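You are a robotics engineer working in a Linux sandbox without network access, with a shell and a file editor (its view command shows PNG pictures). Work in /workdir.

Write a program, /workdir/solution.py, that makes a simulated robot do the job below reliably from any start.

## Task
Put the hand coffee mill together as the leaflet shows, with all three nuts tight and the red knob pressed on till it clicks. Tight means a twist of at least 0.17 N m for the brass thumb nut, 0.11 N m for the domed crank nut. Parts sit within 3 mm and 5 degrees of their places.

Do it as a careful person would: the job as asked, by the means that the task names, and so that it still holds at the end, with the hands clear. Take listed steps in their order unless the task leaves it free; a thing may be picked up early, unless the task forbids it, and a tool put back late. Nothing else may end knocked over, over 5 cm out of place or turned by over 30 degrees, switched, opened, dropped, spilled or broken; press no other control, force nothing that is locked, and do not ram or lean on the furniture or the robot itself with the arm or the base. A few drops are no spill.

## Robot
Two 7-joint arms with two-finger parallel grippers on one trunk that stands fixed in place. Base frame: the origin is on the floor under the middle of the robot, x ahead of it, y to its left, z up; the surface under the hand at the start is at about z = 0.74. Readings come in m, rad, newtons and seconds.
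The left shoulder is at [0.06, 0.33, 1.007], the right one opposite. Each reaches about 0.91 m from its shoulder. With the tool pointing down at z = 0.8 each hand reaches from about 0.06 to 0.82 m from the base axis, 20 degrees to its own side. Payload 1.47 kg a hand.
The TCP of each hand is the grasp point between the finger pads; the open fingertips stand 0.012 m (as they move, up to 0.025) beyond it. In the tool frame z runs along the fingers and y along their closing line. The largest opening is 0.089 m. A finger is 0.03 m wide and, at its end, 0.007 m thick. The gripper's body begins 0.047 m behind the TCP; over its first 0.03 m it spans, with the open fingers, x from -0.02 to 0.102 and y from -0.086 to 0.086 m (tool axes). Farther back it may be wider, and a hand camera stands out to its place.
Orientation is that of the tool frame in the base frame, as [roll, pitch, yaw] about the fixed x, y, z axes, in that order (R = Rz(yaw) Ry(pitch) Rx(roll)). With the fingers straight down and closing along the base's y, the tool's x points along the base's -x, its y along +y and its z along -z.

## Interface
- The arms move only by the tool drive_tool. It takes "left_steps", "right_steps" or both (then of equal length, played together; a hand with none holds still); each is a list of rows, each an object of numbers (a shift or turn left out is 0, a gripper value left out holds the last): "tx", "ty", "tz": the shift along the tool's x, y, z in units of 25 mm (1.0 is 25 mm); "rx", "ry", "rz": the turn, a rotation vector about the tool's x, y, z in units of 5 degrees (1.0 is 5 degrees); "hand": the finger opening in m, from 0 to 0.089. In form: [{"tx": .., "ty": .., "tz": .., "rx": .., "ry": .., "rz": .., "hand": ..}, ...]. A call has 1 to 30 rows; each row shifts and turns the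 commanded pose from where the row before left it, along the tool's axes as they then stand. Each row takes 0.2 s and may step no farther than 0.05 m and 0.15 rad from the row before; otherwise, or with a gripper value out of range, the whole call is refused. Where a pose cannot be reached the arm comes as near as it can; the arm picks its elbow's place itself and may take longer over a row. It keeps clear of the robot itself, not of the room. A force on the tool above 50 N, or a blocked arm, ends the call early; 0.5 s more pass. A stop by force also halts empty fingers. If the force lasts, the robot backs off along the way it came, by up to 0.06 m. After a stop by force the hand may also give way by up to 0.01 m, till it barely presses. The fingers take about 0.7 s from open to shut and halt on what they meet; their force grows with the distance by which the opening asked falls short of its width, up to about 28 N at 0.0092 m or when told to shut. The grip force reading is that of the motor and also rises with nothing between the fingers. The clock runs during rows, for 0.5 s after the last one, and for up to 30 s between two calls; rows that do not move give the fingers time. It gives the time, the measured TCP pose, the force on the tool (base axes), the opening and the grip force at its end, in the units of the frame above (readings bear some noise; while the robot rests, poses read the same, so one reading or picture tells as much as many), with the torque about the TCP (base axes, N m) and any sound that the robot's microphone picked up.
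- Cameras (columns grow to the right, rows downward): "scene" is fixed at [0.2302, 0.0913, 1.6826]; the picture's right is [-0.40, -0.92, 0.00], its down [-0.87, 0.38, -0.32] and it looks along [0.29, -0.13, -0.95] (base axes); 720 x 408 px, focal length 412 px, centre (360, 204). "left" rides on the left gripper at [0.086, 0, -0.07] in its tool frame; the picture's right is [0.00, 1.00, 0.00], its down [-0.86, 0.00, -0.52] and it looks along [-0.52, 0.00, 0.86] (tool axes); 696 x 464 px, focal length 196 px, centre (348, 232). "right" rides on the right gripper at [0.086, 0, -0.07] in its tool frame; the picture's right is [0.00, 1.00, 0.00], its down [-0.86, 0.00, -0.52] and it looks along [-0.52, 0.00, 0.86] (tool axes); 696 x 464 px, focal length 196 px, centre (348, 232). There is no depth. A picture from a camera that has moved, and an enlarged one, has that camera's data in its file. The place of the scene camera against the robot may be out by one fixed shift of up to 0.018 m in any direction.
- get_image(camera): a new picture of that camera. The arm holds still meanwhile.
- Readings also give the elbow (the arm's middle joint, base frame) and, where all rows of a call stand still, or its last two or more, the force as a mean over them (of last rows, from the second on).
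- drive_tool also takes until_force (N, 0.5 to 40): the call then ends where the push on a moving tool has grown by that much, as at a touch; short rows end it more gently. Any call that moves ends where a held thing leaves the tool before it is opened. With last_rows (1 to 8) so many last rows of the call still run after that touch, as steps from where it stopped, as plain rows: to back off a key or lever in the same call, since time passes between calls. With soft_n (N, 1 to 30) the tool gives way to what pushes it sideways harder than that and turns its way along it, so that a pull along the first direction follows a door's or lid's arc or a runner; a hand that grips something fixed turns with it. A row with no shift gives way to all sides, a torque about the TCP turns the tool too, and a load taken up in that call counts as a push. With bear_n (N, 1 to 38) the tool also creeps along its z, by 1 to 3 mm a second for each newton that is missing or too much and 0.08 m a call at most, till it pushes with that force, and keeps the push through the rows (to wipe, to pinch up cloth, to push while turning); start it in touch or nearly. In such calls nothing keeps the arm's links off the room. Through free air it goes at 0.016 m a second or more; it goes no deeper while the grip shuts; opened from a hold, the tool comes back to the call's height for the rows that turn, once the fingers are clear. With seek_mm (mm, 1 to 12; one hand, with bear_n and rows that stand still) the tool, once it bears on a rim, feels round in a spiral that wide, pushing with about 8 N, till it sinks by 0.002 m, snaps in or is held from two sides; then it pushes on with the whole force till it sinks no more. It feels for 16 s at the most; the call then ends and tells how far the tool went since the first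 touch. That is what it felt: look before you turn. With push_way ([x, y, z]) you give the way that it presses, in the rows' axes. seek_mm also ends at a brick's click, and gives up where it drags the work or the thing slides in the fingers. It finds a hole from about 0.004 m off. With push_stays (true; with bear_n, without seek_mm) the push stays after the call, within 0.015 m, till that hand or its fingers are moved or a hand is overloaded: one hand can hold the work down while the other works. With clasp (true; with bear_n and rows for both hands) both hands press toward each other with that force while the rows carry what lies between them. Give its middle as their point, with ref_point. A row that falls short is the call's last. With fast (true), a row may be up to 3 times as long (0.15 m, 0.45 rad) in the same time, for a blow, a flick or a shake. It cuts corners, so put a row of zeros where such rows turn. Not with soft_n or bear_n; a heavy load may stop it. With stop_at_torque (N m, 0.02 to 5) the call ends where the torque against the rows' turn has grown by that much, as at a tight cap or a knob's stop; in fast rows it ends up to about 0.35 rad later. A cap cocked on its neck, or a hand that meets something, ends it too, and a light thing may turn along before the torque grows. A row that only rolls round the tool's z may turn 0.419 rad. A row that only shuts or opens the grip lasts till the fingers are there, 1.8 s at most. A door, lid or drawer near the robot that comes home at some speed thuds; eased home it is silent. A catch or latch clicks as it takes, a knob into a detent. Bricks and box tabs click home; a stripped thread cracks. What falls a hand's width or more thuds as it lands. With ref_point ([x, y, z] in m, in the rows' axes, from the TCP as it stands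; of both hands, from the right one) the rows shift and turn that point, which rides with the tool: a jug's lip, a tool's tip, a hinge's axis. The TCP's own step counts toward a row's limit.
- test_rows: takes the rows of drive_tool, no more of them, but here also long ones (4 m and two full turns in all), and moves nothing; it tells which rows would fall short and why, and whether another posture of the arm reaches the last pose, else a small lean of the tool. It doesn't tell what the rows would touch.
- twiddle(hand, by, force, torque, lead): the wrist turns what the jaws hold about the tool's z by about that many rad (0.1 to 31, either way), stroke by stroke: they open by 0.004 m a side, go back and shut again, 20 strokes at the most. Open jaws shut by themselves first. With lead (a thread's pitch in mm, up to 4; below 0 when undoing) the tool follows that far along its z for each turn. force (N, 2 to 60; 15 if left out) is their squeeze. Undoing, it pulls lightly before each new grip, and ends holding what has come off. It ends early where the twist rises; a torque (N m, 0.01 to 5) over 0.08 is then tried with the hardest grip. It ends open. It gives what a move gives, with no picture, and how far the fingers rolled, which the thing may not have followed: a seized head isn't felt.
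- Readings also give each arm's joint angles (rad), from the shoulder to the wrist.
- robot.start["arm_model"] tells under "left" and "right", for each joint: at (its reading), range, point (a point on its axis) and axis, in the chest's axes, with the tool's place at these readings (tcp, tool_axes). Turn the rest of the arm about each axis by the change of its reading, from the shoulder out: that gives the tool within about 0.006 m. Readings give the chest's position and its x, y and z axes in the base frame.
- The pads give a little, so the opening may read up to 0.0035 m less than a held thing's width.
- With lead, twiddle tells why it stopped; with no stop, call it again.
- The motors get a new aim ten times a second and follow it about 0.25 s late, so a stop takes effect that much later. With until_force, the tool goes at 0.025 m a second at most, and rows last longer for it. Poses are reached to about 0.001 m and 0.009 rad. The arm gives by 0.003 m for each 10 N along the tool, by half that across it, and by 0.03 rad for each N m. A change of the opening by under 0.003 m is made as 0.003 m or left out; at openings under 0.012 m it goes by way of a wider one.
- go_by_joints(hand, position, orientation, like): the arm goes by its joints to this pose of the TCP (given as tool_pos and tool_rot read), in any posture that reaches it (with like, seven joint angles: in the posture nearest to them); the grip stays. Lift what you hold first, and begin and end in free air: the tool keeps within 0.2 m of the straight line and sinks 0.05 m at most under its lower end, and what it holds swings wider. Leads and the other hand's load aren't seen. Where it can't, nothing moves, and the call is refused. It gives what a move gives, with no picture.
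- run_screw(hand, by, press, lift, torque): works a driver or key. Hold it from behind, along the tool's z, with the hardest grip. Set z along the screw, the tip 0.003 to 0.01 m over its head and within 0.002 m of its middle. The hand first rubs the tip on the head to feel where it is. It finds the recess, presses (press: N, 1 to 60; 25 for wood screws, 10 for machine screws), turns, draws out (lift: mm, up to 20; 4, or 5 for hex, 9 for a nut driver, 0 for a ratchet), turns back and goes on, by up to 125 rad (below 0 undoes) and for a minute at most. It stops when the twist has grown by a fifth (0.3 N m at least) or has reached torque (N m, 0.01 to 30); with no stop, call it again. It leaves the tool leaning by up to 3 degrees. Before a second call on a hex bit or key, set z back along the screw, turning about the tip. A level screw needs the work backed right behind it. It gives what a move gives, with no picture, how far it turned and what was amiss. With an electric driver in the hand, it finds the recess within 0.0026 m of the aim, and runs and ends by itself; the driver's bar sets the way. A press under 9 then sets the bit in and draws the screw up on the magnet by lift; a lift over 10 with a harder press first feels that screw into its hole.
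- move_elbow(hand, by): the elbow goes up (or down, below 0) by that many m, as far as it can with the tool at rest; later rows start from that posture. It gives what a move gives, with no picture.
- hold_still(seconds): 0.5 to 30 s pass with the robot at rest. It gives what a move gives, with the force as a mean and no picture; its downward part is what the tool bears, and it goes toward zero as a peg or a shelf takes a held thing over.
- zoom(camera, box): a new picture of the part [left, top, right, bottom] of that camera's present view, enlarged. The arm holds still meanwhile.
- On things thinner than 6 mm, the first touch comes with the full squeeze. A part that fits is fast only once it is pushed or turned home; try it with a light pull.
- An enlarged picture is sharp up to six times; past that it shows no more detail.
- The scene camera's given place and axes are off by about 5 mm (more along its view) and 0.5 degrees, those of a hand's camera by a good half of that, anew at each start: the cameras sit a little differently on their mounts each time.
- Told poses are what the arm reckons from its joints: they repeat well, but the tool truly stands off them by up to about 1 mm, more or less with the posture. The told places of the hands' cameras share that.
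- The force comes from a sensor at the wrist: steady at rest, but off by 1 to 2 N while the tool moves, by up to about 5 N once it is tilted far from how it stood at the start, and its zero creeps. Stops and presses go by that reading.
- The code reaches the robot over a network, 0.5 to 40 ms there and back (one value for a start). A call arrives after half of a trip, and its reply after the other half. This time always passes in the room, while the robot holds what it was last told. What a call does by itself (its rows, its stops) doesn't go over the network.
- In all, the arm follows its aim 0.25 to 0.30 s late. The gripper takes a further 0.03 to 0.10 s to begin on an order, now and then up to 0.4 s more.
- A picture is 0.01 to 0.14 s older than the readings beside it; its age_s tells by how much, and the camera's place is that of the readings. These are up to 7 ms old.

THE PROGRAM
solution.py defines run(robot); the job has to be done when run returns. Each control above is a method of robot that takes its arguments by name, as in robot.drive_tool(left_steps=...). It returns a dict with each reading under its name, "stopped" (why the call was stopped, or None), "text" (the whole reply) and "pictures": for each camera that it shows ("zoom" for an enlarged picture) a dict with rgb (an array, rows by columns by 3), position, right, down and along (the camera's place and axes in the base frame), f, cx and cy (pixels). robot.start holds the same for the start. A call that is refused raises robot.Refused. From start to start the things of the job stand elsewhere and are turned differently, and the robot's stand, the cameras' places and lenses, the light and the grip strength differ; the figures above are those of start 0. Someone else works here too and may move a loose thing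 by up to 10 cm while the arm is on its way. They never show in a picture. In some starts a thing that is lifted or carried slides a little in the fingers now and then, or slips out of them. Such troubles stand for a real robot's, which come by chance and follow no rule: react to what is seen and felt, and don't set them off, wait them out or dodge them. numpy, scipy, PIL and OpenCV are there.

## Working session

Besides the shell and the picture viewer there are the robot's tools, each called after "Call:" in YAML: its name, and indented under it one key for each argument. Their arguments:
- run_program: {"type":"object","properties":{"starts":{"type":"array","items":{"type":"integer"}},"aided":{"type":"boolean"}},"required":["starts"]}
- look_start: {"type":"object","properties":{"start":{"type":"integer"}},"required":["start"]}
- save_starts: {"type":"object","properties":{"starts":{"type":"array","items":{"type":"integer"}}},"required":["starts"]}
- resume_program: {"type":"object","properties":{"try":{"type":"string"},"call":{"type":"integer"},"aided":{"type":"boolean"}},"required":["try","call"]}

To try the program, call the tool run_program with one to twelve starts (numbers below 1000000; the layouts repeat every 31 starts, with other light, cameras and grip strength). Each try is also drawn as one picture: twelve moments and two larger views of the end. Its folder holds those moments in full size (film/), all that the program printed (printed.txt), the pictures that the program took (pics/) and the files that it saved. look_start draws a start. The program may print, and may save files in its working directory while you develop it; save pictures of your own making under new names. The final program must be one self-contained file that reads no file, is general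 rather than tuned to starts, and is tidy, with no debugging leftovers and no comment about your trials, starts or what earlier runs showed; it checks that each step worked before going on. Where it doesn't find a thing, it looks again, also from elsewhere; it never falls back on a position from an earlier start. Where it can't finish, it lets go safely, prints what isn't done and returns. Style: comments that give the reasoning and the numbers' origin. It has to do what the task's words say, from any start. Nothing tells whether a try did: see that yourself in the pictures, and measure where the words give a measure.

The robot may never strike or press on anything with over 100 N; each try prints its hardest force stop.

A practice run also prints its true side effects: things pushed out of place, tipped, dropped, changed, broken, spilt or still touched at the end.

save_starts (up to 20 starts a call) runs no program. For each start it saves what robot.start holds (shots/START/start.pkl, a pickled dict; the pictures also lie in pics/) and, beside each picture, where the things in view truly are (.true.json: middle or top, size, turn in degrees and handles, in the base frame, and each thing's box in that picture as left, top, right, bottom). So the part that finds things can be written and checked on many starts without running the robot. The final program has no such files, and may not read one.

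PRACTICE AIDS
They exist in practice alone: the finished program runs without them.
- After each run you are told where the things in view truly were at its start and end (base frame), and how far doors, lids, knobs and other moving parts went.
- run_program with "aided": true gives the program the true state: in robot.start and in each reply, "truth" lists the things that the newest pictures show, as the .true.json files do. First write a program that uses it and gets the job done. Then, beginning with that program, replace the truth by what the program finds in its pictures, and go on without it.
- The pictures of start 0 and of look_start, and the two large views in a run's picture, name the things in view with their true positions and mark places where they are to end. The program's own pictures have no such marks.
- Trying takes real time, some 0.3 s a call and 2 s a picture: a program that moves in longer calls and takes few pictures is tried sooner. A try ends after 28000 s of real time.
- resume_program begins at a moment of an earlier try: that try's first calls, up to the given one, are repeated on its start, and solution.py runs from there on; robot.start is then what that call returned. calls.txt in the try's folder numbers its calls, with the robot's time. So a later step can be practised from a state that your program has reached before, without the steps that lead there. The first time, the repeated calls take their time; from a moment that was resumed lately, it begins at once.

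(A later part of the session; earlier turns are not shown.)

```bash
cd /workdir/dev; cat p2_vision.py
```

```text
# ---------------------------------------------------------------- pictures

def hand_blocks(width):
    """The hand as boxes (low corner, high corner) in the tool frame, fingers first."""
    h, tip = width / 2, tip_reach(width)
    finger = [((-15.5, h, tip - 18), (15.5, h + 7, tip + 1)),
              ((-15.5, h, tip - 38), (15.5, h + 12, tip - 18)),
              ((-19, h, tip - 52), (19, h + 22, tip - 38)),
              ((-19, h, -80), (19, h + 42, tip - 52))]
    mirrored = [((a[0], -b[1], a[2]), (b[0], -a[1], b[2])) for a, b in finger]
    body = [((-31, -53, -90), (31, 53, -47)), ((-38, -50, -150), (38, 50, -90)),
            ((-72, -28, -128), (-38, 28, -78))]
    return np.array(finger + mirrored + body, float)


class View:
    """A picture of a hand camera, with the place of the hand as it was taken."""

    def __init__(self, picture, arm):
        self.rgb, self.f = picture["rgb"], picture["f"]
        self.centre = np.array([picture["cx"], picture["cy"]]) - 0.5     # pixel indices
        self.tool, self.width, self.eye = arm.tool, arm.width, arm.tool @ arm.camera
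        self.screens = []          # solids that hide what lies behind them
        # In the logarithm an edge is as strong in the arm's shadow as in full light.
        self.log = cv2.GaussianBlur(np.log(self.rgb.astype(np.float32) + 12), (0, 0), 0.9)

    def project(self, points, eye=None):
        v = (eye or self.eye).inward(points)
        return self.centre + self.f * v[..., :2] / np.maximum(v[..., 2:], 1)

    def sample(self, uv, image=None):
        uv = uv.astype(np.float32)
        return cv2.remap(self.log if image is None else image, uv[..., 0], uv[..., 1],
                         cv2.INTER_LINEAR, borderMode=cv2.BORDER_REPLICATE)

    def shows(self, points):
        """Which points lie in the picture and not behind the hand."""
        uv = self.project(points)
        seen = ((uv > 4) & (uv < np.array(self.rgb.shape[1::-1]) - 5)).all(1)
        eye = self.tool.inward(self.eye.p)
        ray = self.tool.inward(points) - eye + 1e-6
        for low, high in hand_blocks(self.width + 1)[:9]:
            a, b = (low - [1, 0, 0] - eye) / ray, (high + [1, 0, 1] - eye) / ray
            enter, leave = np.minimum(a, b).max(1), np.maximum(a, b).min(1)
            seen &= (enter > leave) | (enter > 1) | (leave < 0)
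        for solid in self.screens:
            sight = self.eye.p + unit(points - self.eye.p)[:, None] * np.arange(60, 170, 3)[:, None]
            seen &= solid.distance(sight).min(1) > 1
        return seen

    def normals(self, points, tangents, eye=None):
        """Pixels of edge points, and the unit normals of the edges there."""
        uv = self.project(points, eye)
        along = unit(self.project(points + 0.05 * tangents, eye) - uv)
        return uv, np.c_[-along[:, 1], along[:, 0]]

    def nearest_edges(self, uv, normals, reach, rising=False):
        """Offset (pixels) and strength of the best edge within `reach` along each normal."""
        steps = np.arange(-int(2 * reach) - 2, int(2 * reach) + 3) / 2
        cut = self.sample(uv[:, None] + steps[None, :, None] * normals[:, None])
        slope = cut[:, 2:] - cut[:, :-2]
        slope = slope.mean(2).clip(0) if rising else np.sqrt((slope ** 2).mean(2))
        peak = (slope[:, 1:-1] >= slope[:, :-2]) & (slope[:, 1:-1] > slope[:, 2:])
        # Near edges are preferred, so that a strong neighbour does not draw the model off.
        k = (np.sqrt(slope[:, 1:-1]) * peak * np.exp(-0.7 * (steps[2:-2] / reach) ** 2)).argmax(1)
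        i = np.arange(len(uv))
        before, at, after = slope[i, k], slope[i, k + 1], slope[i, k + 2]
        shift = (0.25 * (before - after) / np.minimum(before - 2 * at + after, -1e-6)).clip(-0.5, 0.5)
        return steps[k + 2] + shift, at * peak[i, k]

    def flat(self, centre, half, pitch, image=None):
        """The picture laid flat on the level plane through `centre`: rows along x, columns along y."""
        ticks = np.arange(-round(half / pitch), round(half / pitch) + 1) * pitch
        grid = np.stack(np.meshgrid(ticks, ticks, [0.0], indexing="ij"), -1)[:, :, 0] + centre
        return self.sample(self.project(grid), image), grid


def robust_step(J, residuals, weights, scale, pull, widths):
    """One Gauss-Newton step with Cauchy weights and a prior that pulls by `pull`."""
    w = weights / (1 + (residuals / scale) ** 2)
    prior = 1 / np.square(widths)
    return np.linalg.solve(J.T @ (J * w[:, None]) + np.diag(prior), J.T @ (w * residuals) + prior * pull)


# ---------------------------------------------------------------- camera calibration

def finger_outline(width):
    """Points, tangents and outward directions on the edges that the hand shows its camera."""
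    h, tip = width / 2, tip_reach(width)
    lines = [((15, h + 2.8, tip), (15, h + 6.2, tip), (0, 0, 1), 6),                # tip
             ((15, h + 7, tip - 1.5), (15, h + 7, tip - 15.5), (0, 1, 0), 12),      # back, thin part
             ((15, h + 11.55, tip - 20), (15, h + 11.55, tip - 32), (0, 1, 0), 12),  # back, thick part
             ((9, h, tip + 1.2), (-9, h, tip + 1.2), (0, -1, 0), 12),               # end of the pad
             ((-15.5, h, tip - 5), (-15.5, h, tip - 30), (0, -1, 0), 14)]           # far side of the pad
    if width < 60:
        lines.append(((15, h + 9, tip - 18), (15, h + 10.8, tip - 18), (0, 0, 1), 6))   # step in the back
    if width < 30:
        lines.append(((29.9, h + 4, -47), (29.9, h + 14, -47), (-1, 0, 0), 16))     # rim of the white body
    rows = [np.c_[np.linspace(a, b, n), np.tile(unit(np.subtract(b, a)), (n, 1)), np.tile(out, (n, 1))]
            for a, b, out, n in lines]
    rows = np.vstack(rows)
    rows = np.vstack([rows, rows * np.tile([1, -1, 1], 3)])
    return rows[:, :3], rows[:, 3:6], rows[:, 6:]


def camera_from_fingers(views):
    """The camera's true pose in the tool frame, and the share of finger edges that agree.

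    The mount is off by several mm, far more than the fits allow. The black fingers stand at
    known places in the tool frame, right where parts are held, so they make the best gauge.
    """
    outlines = [finger_outline(view.width) for view in views]
    mount = lambda x: Pose(CAMERA.p + CAMERA.R @ x[:3], CAMERA.R @ spin(x[3:]))

    # A first guess: the shift that puts dark just inside the outline and light just outside.
    shifts = np.mgrid[-9:9.1:0.6, -9:9.1:0.6, -12:12.1:2].reshape(3, -1).T
    score = np.zeros(len(shifts))
    for view, (points, _, out) in zip(views, outlines):
        grey = cv2.GaussianBlur(view.log.mean(2), (0, 0), 2)
        keep = points[:, 2] > -40
        light, dark = (view.sample(view.project(side[None] - (shifts @ CAMERA.R.T)[:, None], CAMERA), grey)
                       for side in ((points + 0.8 * out)[keep], (points - 0.8 * out)[keep]))
        score += (light - dark).clip(-0.3, 0.3).sum(1)
    x = np.r_[shifts[score.argmax()], 0, 0, 0]

    nudges = np.diag([0.01] * 3 + [1e-4] * 3)
    for reach in (10, 10, 7, 5, 4, 3, 3, 2, 2):
        J, offsets, weights = [], [], []
        for view, (points, tangents, out) in zip(views, outlines):
            uv, n = view.normals(points, tangents, mount(x))
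            n *= np.sign(((view.project(points + 0.1 * out, mount(x)) - uv) * n).sum(1))[:, None]
            offset, strength = view.nearest_edges(uv, n, reach, rising=True)
            J.append(np.array([((view.project(points, mount(x + d)) - uv) * n).sum(1) / d.sum() for d in nudges]).T)
            offsets.append(offset)
            weights.append(strength > 0.04)
        offsets, weights = np.concatenate(offsets), np.concatenate(weights)
        x += robust_step(np.vstack(J), offsets, weights, reach / 3, -x, [4, 4, 8, 0.01, 0.01, 0.01])
    return mount(x), np.mean(weights & (np.abs(offsets) < 0.8))


# ---------------------------------------------------------------- shapes and their fitting

class Turned:
    """A turned piece: a closed profile of (radius, height) about an upright axis at `at`.

    `rims` are the corners whose circles show as edges; `flanks` are the corners from which a
    straight side runs to the next corner and shows as an outline.
    """

    def __init__(self, profile, rims, flanks=(), at=(0, 0, 0)):
        self.profile, self.rims, self.flanks = np.array(profile, float), rims, flanks
        self.at = np.array(at, float)
        self.low = self.profile[:, 1].min()
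        cells = np.round((self.profile - [0, self.low]) * 10).astype(np.int32)
        solid = np.zeros(cells.max(0)[::-1] + 4, np.uint8)
        cv2.fillPoly(solid, [cells + [0, 1]], 1)
        self.solid = cv2.erode(solid, np.ones((3, 3), np.uint8)) > 0      # cells of 0.1 mm

    def holds(self, points):
        d = points - self.at
        i = np.round((d[..., 2] - self.low) * 10 + 1).astype(int).clip(0, self.solid.shape[0] - 1)
        j = np.round(np.hypot(d[..., 0], d[..., 1]) * 10).astype(int).clip(0, self.solid.shape[1] - 1)
        return self.solid[i, j]

    def edges(self, eye):
        eye = eye - self.at
        points, tangents = [np.zeros((0, 3))], [np.zeros((0, 3))]
        for r, z in self.profile[list(self.rims)]:
            a = np.linspace(0, 2 * np.pi, int(np.clip(5 * r, 24, 90)), endpoint=False)
            points.append(np.c_[r * np.cos(a), r * np.sin(a), np.full_like(a, z)])
            tangents.append(np.c_[-np.sin(a), np.cos(a), np.zeros_like(a)])
        for k in self.flanks:
            (r0, z0), (r1, z1) = self.profile[k], self.profile[k + 1]
            # The outline lies where the surface's normal is square to the line of sight.
            cosine = (r0 + (eye[2] - z0) * (r1 - r0) / (z1 - z0)) / max(np.hypot(*eye[:2]), 1e-6)
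            if abs(cosine) < 0.9:
                for a in np.arctan2(eye[1], eye[0]) + np.arccos(cosine) * np.array([1, -1]):
                    ends = r0 * heading(a) + z0 * UP, r1 * heading(a) + z1 * UP
                    line = np.linspace(*ends, int(np.clip(abs(z1 - z0), 6, 30)))[1:-1]
                    points.append(line)
                    tangents.append(np.tile(unit(ends[1] - ends[0]), (len(line), 1)))
        return np.vstack(points) + self.at, np.vstack(tangents)


class Block:
    """A box-shaped piece that hides what lies behind or in it."""

    def __init__(self, low, high):
        self.low, self.high = np.array(low) + 0.15, np.array(high) - 0.15

    def holds(self, points):
        return ((points > self.low) & (points < self.high)).all(-1)

    def edges(self, eye):
        return np.zeros((0, 3)), np.zeros((0, 3))


class Lines:
    """Straight edges, each given by its two ends."""

    def __init__(self, *lines):
        runs = [np.linspace(a, b, int(np.clip(np.linalg.norm(np.subtract(a, b)) / 2, 6, 30)))[1:-1] for a, b in lines]
        self.points = np.vstack(runs)
        self.tangents = np.vstack([np.tile(unit(run[-1] - run[0]), (len(run), 1)) for run in runs])

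    def holds(self, points):
        return np.zeros(points.shape[:-1], bool)

    def edges(self, eye):
        return self.points, self.tangents


class Moved:
    """A piece of another shape, at that shape's pose."""

    def __init__(self, piece, pose):
        self.piece, self.pose = piece, pose

    def holds(self, points):
        return self.piece.holds(self.pose.inward(points))

    def edges(self, eye):
        points, tangents = self.piece.edges(self.pose.inward(eye))
        return self.pose.outward(points), tangents @ self.pose.R.T


def visible_edges(shape, eye):
    """The edge points of a shape (a list of pieces) that an eye sees, all in the shape's frame."""
    points, tangents = map(np.vstack, zip(*(piece.edges(eye) for piece in shape)))
    sight = points[:, None] + unit(eye - points)[:, None] * np.geomspace(0.6, 130, 70)[:, None]
    free = ~np.any([piece.holds(sight).any(1) for piece in shape], 0)
    return points[free], tangents[free]


def edges_in(view, shape, pose):
    points, tangents = visible_edges(shape, pose.inward(view.eye.p))
    points, tangents = pose.outward(points), tangents @ pose.R.T
    seen = view.shows(points)
    return points[seen], tangents[seen]


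def slide_search(view, shape, pose, axes, reach):
    """The shift along two axes, up to `reach`, that lays the shape's edges best on the picture's."""
    points, tangents = edges_in(view, shape, pose)
    if len(points) < 12:
        return np.zeros(3)
    pitch = max(0.4, reach / 22)
    scale = view.f / view.eye.inward(points)[:, 2].mean()             # pixels per mm
    smooth = cv2.GaussianBlur(view.log, (0, 0), max(0.7 * pitch * scale, 0.8))
    gx, gy = cv2.Sobel(smooth, -1, 1, 0), cv2.Sobel(smooth, -1, 0, 1)
    # The gradient with its angle doubled: the same for light-to-dark and dark-to-light.
    field = np.dstack([(gx * gx - gy * gy).mean(2), (2 * gx * gy).mean(2)])
    size = np.linalg.norm(field, axis=2, keepdims=True)
    field /= size + 3 * np.median(size) + 1e-6
    uv, n = view.normals(points, tangents)
    doubled = np.c_[n[:, 0] ** 2 - n[:, 1] ** 2, 2 * n[:, 0] * n[:, 1]]
    ticks = np.arange(-reach, reach + 1e-6, pitch)
    shifts = np.stack(np.meshgrid(ticks, ticks), -1).reshape(-1, 2) @ axes
    score = (view.sample(view.project(points + shifts[:, None]), field) * doubled).sum(2).mean(1)
    return shifts[(score - 0.03 * np.linalg.norm(shifts, axis=1) / reach).argmax()]


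def fit(views, shape, pose, widths, search=0.0, frame=np.eye(3), pivot=(0, 0, 0), first=1.2):
    """The pose that lays the shape's edges on those in the pictures, and the share that agree.

    `widths` tells how far the pose may be off: three shifts along and three turns about the
    columns of `frame`, the turns round the shape's point `pivot`. With `search`, the shifts
    along the first two columns are tried out that far to begin with.
    """
    if search:
        pose = pose + slide_search(views[-1], shape, pose, frame.T[:2], search)
    widths, moved, support = np.maximum(widths, 1e-6), np.zeros(6), 0.0
    for reach in np.r_[first, first, np.geomspace(first, 0.3, 6), 0.3]:
        about = pose.outward(np.array(pivot, float))
        J, offsets, weights = [], [], []
        for view in views:
            points, tangents = edges_in(view, shape, pose)
            if len(points) < 12:
                continue
            scale = view.f / view.eye.inward(points)[:, 2].mean()
            uv, n = view.normals(points, tangents)
            offset, strength = view.nearest_edges(uv, n, max(reach * scale, 1.5))
            motions = [np.tile(axis, (len(points), 1)) for axis in frame.T]
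            motions += [np.cross(axis, points - about) for axis in frame.T]
            J.append(np.array([((view.project(points + 1e-3 * m) - uv) * n).sum(1) for m in motions]).T * 1e3 / scale)
            offsets.append(offset / scale)
            weights.append(np.clip(strength / 0.02 - 0.5, 0, 1))
        if not J:
            return pose, 0.0
        J, offsets, weights = np.vstack(J), np.concatenate(offsets), np.concatenate(weights)
        # Neighbouring points share their errors, so all together count as good to 0.04 mm.
        x = robust_step(J, offsets, weights / (0.04 ** 2 * len(offsets) / 2), reach / 2.5, -moved, widths)
        moved += x
        pose = pose.turned(frame @ x[3:], about) + frame @ x[:3]
        support = np.mean(weights * (np.abs(offsets) < max(0.2, 0.8 / scale)))
    return pose, support
```

```bash
cd /workdir/dev; cat p3_parts.py p4_room.py
```

```text
# ---------------------------------------------------------------- the mill and its parts
# Each shape has its origin at the middle of its underside, standing as it is fitted. The mill's
# frame is on the bench under the middle of its pocket, x away from the robot.

PLATE, LID, HALF_BOX = 11.5, 85.0, 63.0      # top of the iron plate, top and half width of the box
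POCKET_DEPTH, SPINDLE_FOOT = 12.0, 56.0
STUDS = np.array([[-49.4, 49.4, 0], [49.4, -49.4, 0]])
STUD_TOP, EAR, EAR_SPAN = 103.0, 6.5, 69.8
CRANK_LENGTH = 80.0


def stud(at):
    return Turned([(0, LID), (3, LID), (2.8, STUD_TOP - 2), (2.05, STUD_TOP), (0, STUD_TOP)], [3], [1], at)


def square(half, z, cut=4):
    a = half - cut
    return [((s * half, -a, z), (s * half, a, z)) for s in (1, -1)] + [((-a, s * half, z), (a, s * half, z)) for s in (1, -1)]


BOX = [Lines(*square(HALF_BOX, LID - 0.5)), Block((-63, -63, 0), (63, 63, 54)),
       Turned([(22.55, LID - 0.5), (22.55, LID - 12), (17.5, LID - 12), (17.5, 54), (60, 54), (60, LID - 0.5)], [0]),
       *map(stud, STUDS)]
RING = [Turned([(15.55, 0), (21.95, 0), (21.95, 23.4), (21.4, 24), (17.9, 24)], [0, 2, 4])]
SPINDLE = [Turned([(0, 0), (14.2, 0), (14.2, 18), (7, 42), (6.05, 42), (6.05, 103), (5.4, 103), (5.4, 114), (3.8, 114),
                   (3.8, 125), (3, 128), (0, 128)], [2, 3, 5, 10], [2, 4, 8])]
HOPPER = [Turned([(23, 0), (29.85, 0), (29.85, 49.5), (26.35, 50)], [2, 3], [1]),
          Turned([(8.42, 40), (12.45, 40), (12.45, 49.7), (8.42, 49.7)], [2, 3]),
          Lines(*[((s * 32, t * 10.1, EAR), (s * 68, t * 10.1, EAR)) for s in (1, -1) for t in (1, -1)]),
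          *[Turned([(4, 0), (10.1, 0), (10.1, EAR), (4, EAR)], [3], at=(s * EAR_SPAN, 0, 0)) for s in (1, -1)]]
THUMB_NUT = [Turned([(3.2, 0), (8, 0), (8, 8), (12.2, 8), (12.2, 18.2), (11.6, 19), (3.35, 19)], [3, 4, 6], [3])]
BUSH = [Turned([(6.35, 0), (8, 0), (8, 8.5), (12, 8.5), (12, 22), (11, 23), (6.35, 23)], [3, 4, 6], [3])]
COVER = [Turned([(12.6, 1.5), (13.5, 0), (29.85, 0), (29.85, 10), (29, 11), (13.5, 11), (12.6, 10)], [0, 3, 6], [2])]
COLLAR = [Turned([(6.25, 0), (15.55, 0), (15.55, 9.7), (7.3, 10), (6.25, 9.2)], [0, 1, 2, 3])]
DOMED_NUT = [Turned([(0, 0), (9, 0), (9, 5), (12.1, 5), (12.1, 17.5), (7.4, 23), (0, 23)], [3, 4, 5], [3])]
KNOB = [Turned([(3, 0), (9, 0), (9, 17), (14, 22), (14, 33), (9, 38), (0, 38), (0, 16), (3, 16)],
               [1, 3, 4, 5], [1, 2, 3, 4])]
# The crank's origin is under its hexagonal hole; its x runs toward the knob's pin.
HEXAGON = [6.45 * heading(k * np.pi / 3) + 10 * UP for k in range(7)]
CRANK = [Turned([(5.6, 0), (12.45, 0), (12.45, 10), (5.6, 10)], [1, 2]),
         Turned([(0, 0), (9.55, 0), (9.55, 10), (3, 10), (3, 26), (2, 27), (0, 27)], [1, 2, 5], [3], (CRANK_LENGTH, 0, 0)),
         Block((9, -6, 3), (CRANK_LENGTH, 6, 10.3)),
         Lines(*[((13, s * 6, 10), (CRANK_LENGTH - 9, s * 6, 10)) for s in (1, -1)], *zip(HEXAGON, HEXAGON[1:]))]
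# The drawer's origin is where tray and front meet; its x runs the way that it slides in.
TRAY, TRAY_HALF, TRAY_HIGH = 86.0, 27.5, 31.0
DRAWER = [Block((-8, -32.5, 0), (0, 32.5, 39)),
          Lines(*[((3, s * y, TRAY_HIGH), (TRAY - 3, s * y, TRAY_HIGH)) for s in (1, -1) for y in (TRAY_HALF, 24)],
                *[((x, -24, TRAY_HIGH), (x, 24, TRAY_HIGH)) for x in (TRAY, TRAY - 3.5)],
                *[((x, -31, 38.5), (x, 31, 38.5)) for x in (0, -8)],
                *[((-8, s * 32.5, 38.5), (0, s * 32.5, 38.5)) for s in (1, -1)])]


# ---------------------------------------------------------------- room for the hands

class Solid:
    """Room to keep out of: a box between two corners, or the upright cylinder that fills it."""

    def __init__(self, low, high, rounded=False, frame=Pose([0, 0, 0])):
        self.half, self.pose = np.subtract(high, low) / 2, frame @ Pose(np.add(high, low) / 2)
        self.rounded = rounded

    def at(self, frame):
        return Solid(-self.half, self.half, self.rounded, frame @ self.pose)

    def distance(self, points):
        d = np.abs(self.pose.inward(points))
        if self.rounded:
            d = np.stack([np.hypot(d[..., 0], d[..., 1]), d[..., 2]], -1) - self.half[1:]
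        else:
            d = d - self.half
        return np.linalg.norm(d.clip(0), axis=-1) + d.max(-1).clip(None, 0)

    def skin(self, spacing=10):
        """Points all over the surface."""
        ticks = [np.linspace(-h, h, int(2 * h / spacing) + 2) for h in self.half]
        points = np.stack(np.meshgrid(*ticks), -1).reshape(-1, 3)
        points = points[(np.abs(points) > self.half - 1e-6).any(1)]
        if self.rounded:
            points[:, :2] = unit(points[:, :2]) * np.abs(points[:, :2]).max(1, keepdims=True)
        return self.pose.outward(points)


def post(radius, top, x=0.0, y=0.0):
    return Solid((x - radius, y - radius, 0), (x + radius, y + radius, top), rounded=True)


# The fittings of the workplace, in the mill's frame.
LEAFLETS = Pose([115, 0, 0], spin([0, deg(31), 0]))       # they lean back from a line behind the mill
FITTINGS = [*[Solid((0, a, 0), (150, b, 310), frame=LEAFLETS) for a, b in ((-800, -326), (-237, 187), (300, 760))],
            post(78, 28, -140, -360),                                                   # tower stand
            *[post(10, 235, x, y) for x, y in ((-85, -365), (-170, -315), (-170, -412))],   # and its rods
            post(72, 14, 10, -380), Solid((-230, -800, 0), (110, -450, 130)),           # its loose parts
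            *[post(23, 13, x, 283) for x in (-172, -96, -20)], post(28, 10, 62, 277),   # valve handwheels, seal
            Solid((-230, 325, 0), (110, 760, 65))]                                      # valve manifold
MILL_HULL = [Solid((-94, -76, 0), (74, 76, PLATE)), Solid((-63, -63, 0), (63, 63, LID)),
             *[post(3, STUD_TOP, x, y) for x, y, _ in STUDS]]


def hand_solids(width):
    """The hand with its camera, in the tool frame."""
    return [Solid(*block) for block in hand_blocks(width)] + [Solid((31, -25, -100), (103, 25, -47))]


def hand_points(width):
    """Points on the hand, and the margin that each needs: least at the tips, which are known best."""
    points = np.vstack([solid.skin() for solid in hand_solids(width)])
    return points, np.interp(points[:, 2], [-90, -47, 5], [8, 3, 0])


LINK = 58.0                        # radius of balls that enclose the arm's links


def link_points(arm, q):
    """Middles of such balls from the shoulder to the hand, for rows of joint angles."""
    p, R, joints, _ = arm.forward(q)
    chain = np.concatenate([joints[:, [1, 2, 3, 4, 6]], (p - 175 * R[:, :, 2])[:, None]], 1)
    share = np.linspace(0, 1, 7)[:, None]
    return (chain[:, :-1, None] * (1 - share) + chain[:, 1:, None] * share).reshape(len(q), -1, 3)


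def clearance(arm, q, width, solids, load=None):
    """How far the arm, its hand and its load (points in the tool frame) stay from the solids.

    The bench counts only where it is touched, since the fingertips work just above it.
    """
    p, R, _, _ = arm.forward(q)
    points, margins = hand_points(width)
    if load is not None:
        points, margins = np.vstack([points, load]), np.r_[margins, np.zeros(len(load))]
    hand, links = points @ R.transpose(0, 2, 1) + p[:, None], link_points(arm, q)
    low = np.minimum((hand[..., 2] - margins).min(1), links[..., 2].min(1) - LINK) - BENCH
    room = np.where(low < -0.5, low, 40.0)
    for solid in solids:
        room = np.minimum(room, solid.distance(links).min(1) - LINK)
        near = solid.distance(p - 50 * R[:, :, 2]) < 170
        if near.any():
            room[near] = np.minimum(room[near], (solid.distance(hand[near]) - margins).min(1))
    return room


def rate(arm, poses, width, solids, way):
    """The cost (infinite where it cannot be done) and the joint angles of working at each tool pose.

    The tool comes in a straight line from the pose shifted by `way`.
    """
    q, merit = arm.postures(poses)
    q_out, merit_out = arm.solve([pose + way for pose in poses], q, rounds=16)
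    merit = np.minimum(merit, merit_out)
    room = np.where(merit > 0.03, 40.0, 0)
    for share in (0, 0.15, 0.4, 1):
        left = room > 1
        if left.any():
            room[left] = np.minimum(room[left], clearance(arm, (q + share * (q_out - q))[left], width, solids))
    # Little room and a posture near a singular one both count against a pose.
    cost = 12 / room.clip(1, 25) + 0.1 / merit.clip(0.03, 0.09) + 0.15 * np.abs(q[:, 4]) + 0.1 * np.abs(q[:, 6])
    return np.where(room > 1, cost, np.inf), q_out


# ---------------------------------------------------------------- kinds of parts and how they are held

class Kind:
    """A kind of part: its shape, the room that it takes, and how the fingers may hold it.

    They close to `width` on the upright line through `spot`, and their tips reach down to the
    height `floor`, all in the part's frame. `bearings` are the directions that the tool may
    have there, and `folds` is the number of turned positions that look and serve alike.
    """

    def __init__(self, name, shape, hull, width, floor, spot=(0, 0), bite=(-5, 5), bearings=(0,), folds=24):
        self.name, self.shape, self.hull, self.width, self.floor = name, shape, hull, width, floor
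        self.spot, self.bite, self.bearings, self.folds = spot, bite, deg(bearings), folds
        self.skin = np.vstack([solid.skin() for solid in hull])
        self.height = self.skin[:, 2].max()
        self.radius = np.linalg.norm(self.skin - self.skin.mean(0), axis=1).max()
        self.opening = width + 10

    def hold(self, bearing, lean):
        """The tool's pose in the part's frame. The line runs `bite` = (across, back) from the pad's tip."""
        R, tip = attitude(bearing, lean), tip_reach(self.width)
        p = np.array([*self.spot, 0]) - R @ [self.bite[0], 0, tip - self.bite[1]]
        p[2] = self.floor - min((R @ [x, 0, tip + 1])[2] for x in (-15.5, 15.5))
        return Pose(p, R)

    def alike(self, pose):
        """The poses that look the same; of a lying part only those that keep the closing line level."""
        folds = self.folds if abs(pose.R[2, 2]) > 0.7 else min(self.folds, 2)
        return [pose @ Pose([0, 0, 0], yawed(2 * np.pi * k / folds)) for k in range(folds)]


# Floors: 1.5 clears the bench; ring and bush sink into their seats by 12 and 8.5; the spindle is
# held by its shaft, and the hopper above the studs that come up through its ears.
drawer = Kind("drawer", DRAWER, [Solid((0, -28, 0), (TRAY, 28, TRAY_HIGH)), Solid((-8, -33, 0), (0, 33, 39)),
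                                 Solid((-26, -8, 11), (-8, 8, 28))],
              55, 6, spot=(24, 0), bite=(0, 8), bearings=(0, 180), folds=1)
ring = Kind("ring burr", RING, [post(22, 24)], 44, 13.5)
spindle = Kind("spindle", SPINDLE, [post(14, 42), post(6, 128)], 12, 58, bite=(3, 8))
hopper = Kind("hopper", HOPPER, [post(29, 50), Solid((-81, -10, 0), (81, 10, EAR))],
              58, 27, bite=(0, 6), bearings=range(0, 180, 15), folds=2)
thumb_nut = Kind("thumb nut", THUMB_NUT, [post(12.1, 19)], 24.2, 4)
bush = Kind("bush", BUSH, [post(12, 23)], 24, 10)
cover = Kind("cover", COVER, [post(30, 11)], 60, 1.5)
collar = Kind("collar", COLLAR, [post(16, 10)], 31.6, 1.5)
crank = Kind("crank", CRANK, [post(12.4, 10), Solid((0, -6, 0), (CRANK_LENGTH, 6, 10)),
                              post(9.6, 10, CRANK_LENGTH), post(3, 27, CRANK_LENGTH)],
             24.8, 1.5, bearings=(-30, -15, 0, 15, 30, 150, 165, 180, 195, 210), folds=1)
domed_nut = Kind("domed nut", DOMED_NUT, [post(12.1, 23)], 24.2, 3)
knob = Kind("knob", KNOB, [post(14, 38)], 28, 12, bite=(0, 8))


class Part:
    def __init__(self, kind, pose):
        self.kind, self.pose, self.fitted = kind, pose, False

    def solids(self):
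        return [solid.at(self.pose) for solid in self.kind.hull]
```

```bash
cd /workdir/dev; cat p6_hands.py; cat dbg.py truth.py x0.py
```

```text
# ---------------------------------------------------------------- moving about and handling parts

HOVER = 60.0                       # the hand looks at a part from this far above its grip
LEANS = deg([30, 42, 18, 54, 6])   # at 30 degrees the camera looks straight down


def level_frame(tool):
    """Axes along the fingers' bearing, along their closing line, and up."""
    across = unit(tool.R[:, 1] * [1, 1, 0])
    return np.array([np.cross(across, UP), across, UP]).T


class Hands:
    """Both arms and what is known of the bench. One arm works while the other is parked."""

    def __init__(self, robot):
        self.robot = robot
        self.arms = [Arm(robot, side, robot.start) for side in ("left", "right")]
        self.mill, self.parts, self.busy, self.helper = None, [], None, None

    def solids(self, arm, *but):
        """All that is in this arm's way, the other arm included."""
        other = self.arms[arm is self.arms[0]]
        if other is self.helper:
            solids = [solid.at(other.tool) for solid in hand_solids(other.width)]
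            solids += [Solid(p - LINK, p + LINK, rounded=True) for p in link_points(other, other.q[None])[0, 13::3]]
        else:
            solids = [Solid((-100, -150, 980), (440, 150, 1680), frame=Pose([0, 410 * other.sign, 0]))]
        if self.mill:
            solids += [solid.at(self.mill) for solid in FITTINGS + MILL_HULL]
        return solids + [solid for part in self.parts if part not in but for solid in part.solids()]

    def park(self, arm):
        self.busy = arm
        self.travel(arm, Pose([310, 400 * arm.sign, 1070], attitude(0, deg(15))))
        self.busy = None

    def travel(self, arm, goal, near=None):
        """Swings the arm to the goal, by way of higher poses where the direct way is not free."""
        if self.busy not in (None, arm):
            self.park(self.busy)
        self.busy = arm
        q, merit = arm.solve([goal], [near]) if near is not None else (None, [0])
        if merit[0] == 0:
            q, merit = arm.postures([goal])
        if merit[0] == 0:
            raise Trouble(f"the {arm.side} arm cannot reach {goal.p.round()}")
        solids = self.solids(arm, arm.load) + [Solid((0, -900, 0), (1200, 900, BENCH))]
        load = arm.held.outward(arm.load.kind.skin) if arm.load else None

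        def retreats(pose, q):
            back = UP + 0.3 * unit((arm.points[0] - pose.p) * [1, 1, 0])
            poses = [pose + rise * back for rise in (50, 110, 180, 260)]
            angles, merits = arm.solve(poses, [q] * len(poses))
            return [(pose, q)] + [(a, b) for a, b, merit in zip(poses, angles, merits) if merit > 0]

        def free(a, b):
            path = np.linspace(a[1], b[1], int(np.abs(a[1] - b[1]).max() / 0.04) + 2)
            p = arm.forward(path)[0]
            # go_by_joints refuses ways that bulge by 200 mm or sag by 50.
            if np.linalg.norm(p - np.linspace(p[0], p[-1], len(p)), axis=1).max() > 190:
                return False
            room = clearance(arm, path, arm.width, solids, load)
            return p[:, 2].min() > p[[0, -1], 2].min() - 45 and room.min() > min(15, room[0] - 1, room[-1] - 1)

        out, home = retreats(arm.tool, arm.q), retreats(goal, q[0])
        middle = Pose([450, 150 * arm.sign, 1060], attitude(0, deg(30)))
        ways = [[out[0], a, b, home[0]] for _, _, a, b in
                sorted((i + j, i, a, b) for i, a in enumerate(out) for j, b in enumerate(home))]
        ways += [way[:2] + [(middle, arm.postures([middle])[0][0])] + way[2:] for way in ways]
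        for way in ways:
            legs = [(a, b) for a, b in zip(way, way[1:]) if a is not b]
            if all(free(a, b) for a, b in legs):
                for _, (pose, angles) in legs:
                    arm.swing(pose, angles)
                    if arm.stopped:
                        raise Trouble(f"the {arm.side} arm was stopped on its way: {arm.stopped}")
                return
        raise Trouble(f"the {arm.side} arm has no free way to {goal.p.round()}")

    def plan(self, part, goals, way, leans=LEANS):
        """The best way to take the part to one of the goals: arm, hold, the part's pose, joint angles.

        None if no hold serves both for picking it up and for putting it there.
        """
        kind, starts, best, least = part.kind, part.kind.alike(part.pose), None, np.inf
        for rank, lean in enumerate(leans):
            holds = [kind.hold(bearing, lean) for bearing in kind.bearings]
            for arm in self.arms:
                solids = self.solids(arm, part)
                up, q = rate(arm, [pose @ hold for hold in holds for pose in starts], kind.opening, solids, HOVER * UP)
                up, q = up.reshape(len(holds), -1), q.reshape(len(holds), -1, 7)
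                for i in np.flatnonzero(np.isfinite(up).any(1)):
                    down = rate(arm, [goal @ holds[i] for goal in goals], kind.opening, solids, way)[0]
                    cost = up[i].min() + down.min() + 0.7 * rank
                    if cost < least:
                        best, least = (arm, holds[i], starts[up[i].argmin()], q[i, up[i].argmin()]), cost
            if least < 7 + rank:
                break
        log("plan", kind.name, least, best and (best[0].side, np.degrees(np.arccos(-best[1].R[2, 2])), np.degrees((best[2] @ best[1]).yaw)))  # DEV
        return best

    def pick(self, part, arm, hold, pose, q):
        """Looks at the part from close by, takes it and lifts it."""
        kind = part.kind
        self.travel(arm, pose @ hold + HOVER * UP, q)
        arm.grip(kind.opening)
        view = arm.look(pose.outward(kind.skin.mean(0)), kind.radius + 15)
        guess = pose  # DEV
        pose, support = fit([view], kind.shape, pose, [9, 9, 0, 0, 0, 0.2 * (kind.folds <= 2 or pose.tilt > 1)], search=10, pivot=kind.skin.mean(0))
        log("look", kind.name, pose.p, pose.p - guess.p, np.degrees(wrap(pose.yaw - guess.yaw)), support); show("look", view, (kind.shape, pose))  # DEV
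        part.pose = pose
        arm.move(pose @ hold + (HOVER - 10) * UP)
        arm.move(pose @ hold, step=5, until_force=6)
        if arm.stopped:
            raise Trouble(f"the fingers met something above the {kind.name}")
        arm.grip(0)
        if not -4.5 < arm.width - kind.width < 2:
            raise Trouble(f"the fingers did not close on the {kind.name}")
        arm.load, arm.held = part, arm.tool.inverse() @ pose
        arm.held.p[1] -= arm.held.outward(np.array([*kind.spot, kind.floor + 6]))[1]      # the fingers centre it
        arm.move(arm.aim + HOVER * UP, step=12)

    def gauge(self, arm, view):
        """Measures how the load sits in the fingers; they leave it free to slide and to pivot."""
        kind, pose = arm.load.kind, arm.tool @ arm.held
        guess = pose  # DEV
        pose, support = fit([view], kind.shape, pose, [2, 0.4, 1, 0.005, 0.03, 0.04 * (kind.folds <= 2)],
                            frame=level_frame(arm.tool), pivot=(*kind.spot, kind.floor + 6))
        log("gauge", kind.name, (pose.p - guess.p) @ level_frame(arm.tool), spin_of(pose.R @ guess.R.T) @ level_frame(arm.tool) * 1000, support); show("held", view, (kind.shape, pose))  # DEV
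        arm.held = arm.tool.inverse() @ pose

    def release(self, arm, rise=HOVER):
        part, arm.load = arm.load, None
        part.pose = arm.tool @ arm.held
        arm.grip(part.kind.opening)
        arm.move(arm.aim + rise * UP, step=15)

    def stroke(self, part, seat):
        """The arm, hold, tool bearings (in turning order) and first joint angles for turning a nut."""
        kind, bearings, best, most = part.kind, deg(np.arange(160, -161, -8)), None, 0
        for arm in self.arms:
            for lean in deg([30, 20, 40, 50, 60]):
                hold = kind.hold(0, lean)
                cost, q = rate(arm, [Pose(seat, yawed(b)) @ hold for b in bearings], kind.opening,
                               self.solids(arm, part), 25 * UP)
                cost = np.where(cost < 7, cost, np.inf)
                for first in range(len(bearings) - 3):
                    last = first
                    # A stroke ends where the posture would jump, and at 15 rows.
                    while last + 1 < len(bearings) and last < first + 15 and np.abs(q[last + 1] - q[last]).max() < 0.4:
                        last += 1
                        worth = last - first - 0.5 * cost[first:last + 1].max() + 2 * (arm is self.busy) - abs(lean - deg(30)) * 3
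                        if worth > most:
                            best, most = (arm, hold, bearings[first:last + 1], q[first]), worth
        log("stroke", best and (best[0].side, np.degrees(np.arccos(-best[1].R[2, 2])).round(), np.degrees(best[2][[0, -1]]), best[3], round(most, 1)))  # DEV
        return best


# ---------------------------------------------------------------- development only
import pickle, time, os
np.set_printoptions(suppress=True, precision=2, linewidth=170)
_LOG = None
_N = [0]
def log(*a):
    global _LOG
    if _LOG is None: _LOG = open('log.txt', 'w')
    print(*a, file=_LOG, flush=True)
def overlay(view, items, gain=1.4):
    im = cv2.convertScaleAbs(view.rgb[..., ::-1], alpha=gain)
    for k, (shape, pose) in enumerate(items):
        for u in view.project(edges_in(view, shape, pose)[0]):
            cv2.circle(im, (int(u[0] * 16), int(u[1] * 16)), 14, ((0, 255, 0), (255, 0, 255), (255, 255, 0))[k % 3], -1, cv2.LINE_AA, 4)
    return im
def show(tag, view, *items):
    _N[0] += 1
    os.makedirs('ov', exist_ok=True)
    cv2.imwrite(f'ov/{_N[0]:03d}_{tag}.jpg', overlay(view, items), [1, 90])
    d = {k: v for k, v in view.__dict__.items() if k not in ('log', 'tool', 'eye', 'screens')}; d['screens_'] = [(x.half, x.pose.p, x.pose.R, x.rounded) for x in view.screens]
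    pickle.dump((d, (view.tool.p, view.tool.R), (view.eye.p, view.eye.R), [(p.p, p.R) for s, p in items]), open(f'ov/{_N[0]:03d}_{tag}.pkl', 'wb'))
def load_view(f):
    d, tool, eye, poses = pickle.load(open(f, 'rb'))
    v = View.__new__(View); v.__dict__.update(d); v.tool = Pose(*tool); v.eye = Pose(*eye); v.screens = [Solid(-h, h, r, Pose(p, R)) for h, p, R, r in d.get('screens_', [])]
    v.log = cv2.GaussianBlur(np.log(v.rgb.astype(np.float32) + 12), (0, 0), 0.9)
    return v, [Pose(*p) for p in poses]
class Spy:
    """counts calls and logs the replies"""
    def __init__(s, robot, n=0): s.r = robot; s.start = s.start0 = robot.start; s.Refused = robot.Refused; s.n = n; s.t0 = time.time(); s.clock = 0
    def __getattr__(s, name):
        f = getattr(s.r, name)
        def call(**kw):
            r = f(**kw); s.n += 1; s.last = r
            side = kw.get('hand') or ('left' if 'left_steps' in kw else 'right')
            if 'clock' in r and name not in ('zoom', 'get_image', 'test_rows'):
                s.clock = r['clock']
                extra = [l for l in r['text'].split('\n') if not l.startswith(('left_', 'right_', 'clock', 'chest', 'left joints', 'right joints'))]
                opts = {k: (v if isinstance(v, bool) else np.round(v, 2).tolist()) for k, v in kw.items() if not k.endswith('steps') and k not in ('position', 'orientation', 'like', 'hand')}
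                rows = kw.get(side + '_steps', [])
                log(f"   #{s.n} t{r['clock']} {side[0]} {name[:5]} {len(rows)} {opts or ''} p{np.array(r[side + '_tool_pos']) * 1000} F{r[side + '_contact_force']} M{r[side + '_moment']} w{r[side + '_width'] * 1000:.1f}", *[e[:int(os.environ.get('W', 400))].replace('the force on the tool changed by as much as was asked; the commanded pose now lies on the row\'s line, as far along as the tool got', 'TOUCH') for e in extra])
            return r
        return call


NAMES = {'grounds drawer': drawer, 'ring burr': ring, 'burr spindle': spindle, 'bean hopper': hopper, 'white bearing bush': bush, 'wooden hopper cover': cover,
         'brass spacer collar': collar, 'crank arm': crank, 'brass thumb nut': thumb_nut, 'domed crank nut': domed_nut, 'red crank knob': knob}
KINDS = {k.name: k for k in NAMES.values()}
def true_part(t):
    k = NAMES[t['name']]; c = np.array(t['centre']) * 1000; yaw = deg(t['yaw'])
    if k is drawer: yaw += np.pi / 2; return Part(k, Pose([*(c - 30.5 * heading(yaw))[:2], BENCH], yawed(yaw)))
    if k is crank: return Part(k, Pose([*(c - 38.55 * heading(yaw))[:2], BENCH], yawed(yaw)))
    if k is hopper: yaw += np.pi / 4
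    if k is knob: return Part(k, Pose(c + 19 * heading(yaw), yawed(yaw) @ spin([0, -np.pi / 2, 0])))
    return Part(k, Pose([c[0], c[1], BENCH + 12 * (k is spindle)], yawed(yaw)))
def from_truth(job, things):
    job.parts = [true_part(t) for t in things if t['name'] in NAMES]
    b = [t for t in things if t['name'] == 'coffee mill box'][0]
    job.mill = Pose([b['centre'][0] * 1000 + 10, b['centre'][1] * 1000, BENCH])
def save(job, tag):
    P = lambda p: p and (p.p, p.R)
    d = dict(n=job.robot.n, start={k: v for k, v in job.robot.start0.items() if k != 'pictures'}, mill=P(job.mill), parts=[(p.kind.name, P(p.pose), p.fitted) for p in job.parts],
             busy=job.busy and job.arms.index(job.busy), helper=job.helper and job.arms.index(job.helper), arms=[(P(a.camera), a.load and job.parts.index(a.load), P(a.held), P(a.aim)) for a in job.arms],
             extra={k: v for k, v in job.__dict__.items() if isinstance(v, (float, int, np.ndarray))})
    pickle.dump(d, open(f'state_{job.robot.n}.pkl', 'wb')); log('== saved', tag, 'call', job.robot.n, 'clock', job.robot.clock)
def restore(cls, robot, f):
    d = pickle.load(open(f, 'rb')); P = lambda p: p and Pose(*p)
    spy = Spy(robot, d['n']); now = robot.start; spy.start = spy.start0 = d['start']
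    job = cls(spy); job.mill = P(d['mill']); job.__dict__.update(d['extra'])
    for name, pose, fitted in d['parts']:
        job.parts.append(Part(KINDS[name], P(pose))); job.parts[-1].fitted = fitted
    job.helper = None if d.get('helper') is None else job.arms[d['helper']]
    job.busy = None if d['busy'] is None else job.arms[d['busy']]
    for a, (cam, load, held, aim) in zip(job.arms, d['arms']):
        a.camera = P(cam); a.load = None if load is None else job.parts[load]; a.held = P(held); a.read(now); a.aim = P(aim)
    return job

def tr(job, name, near=None):
    r = job.robot.get_image(camera='scene')
    r2 = job.robot.get_image(camera=job.busy.side) if job.busy else r
    T = [t for t in r['truth'] + r2['truth'] if name in t['name']]
    if near is not None: T.sort(key=lambda t: np.linalg.norm(np.array(t['centre'][:2]) * 1000 - near[:2]))
    return [(t['centre'], t['yaw']) for t in T[:1]]
TIP = [Turned([(0, -14), (5.4, -14), (3.8, -14), (3.8, -3), (2.95, 0), (0, 0)], [4], [2])]
```

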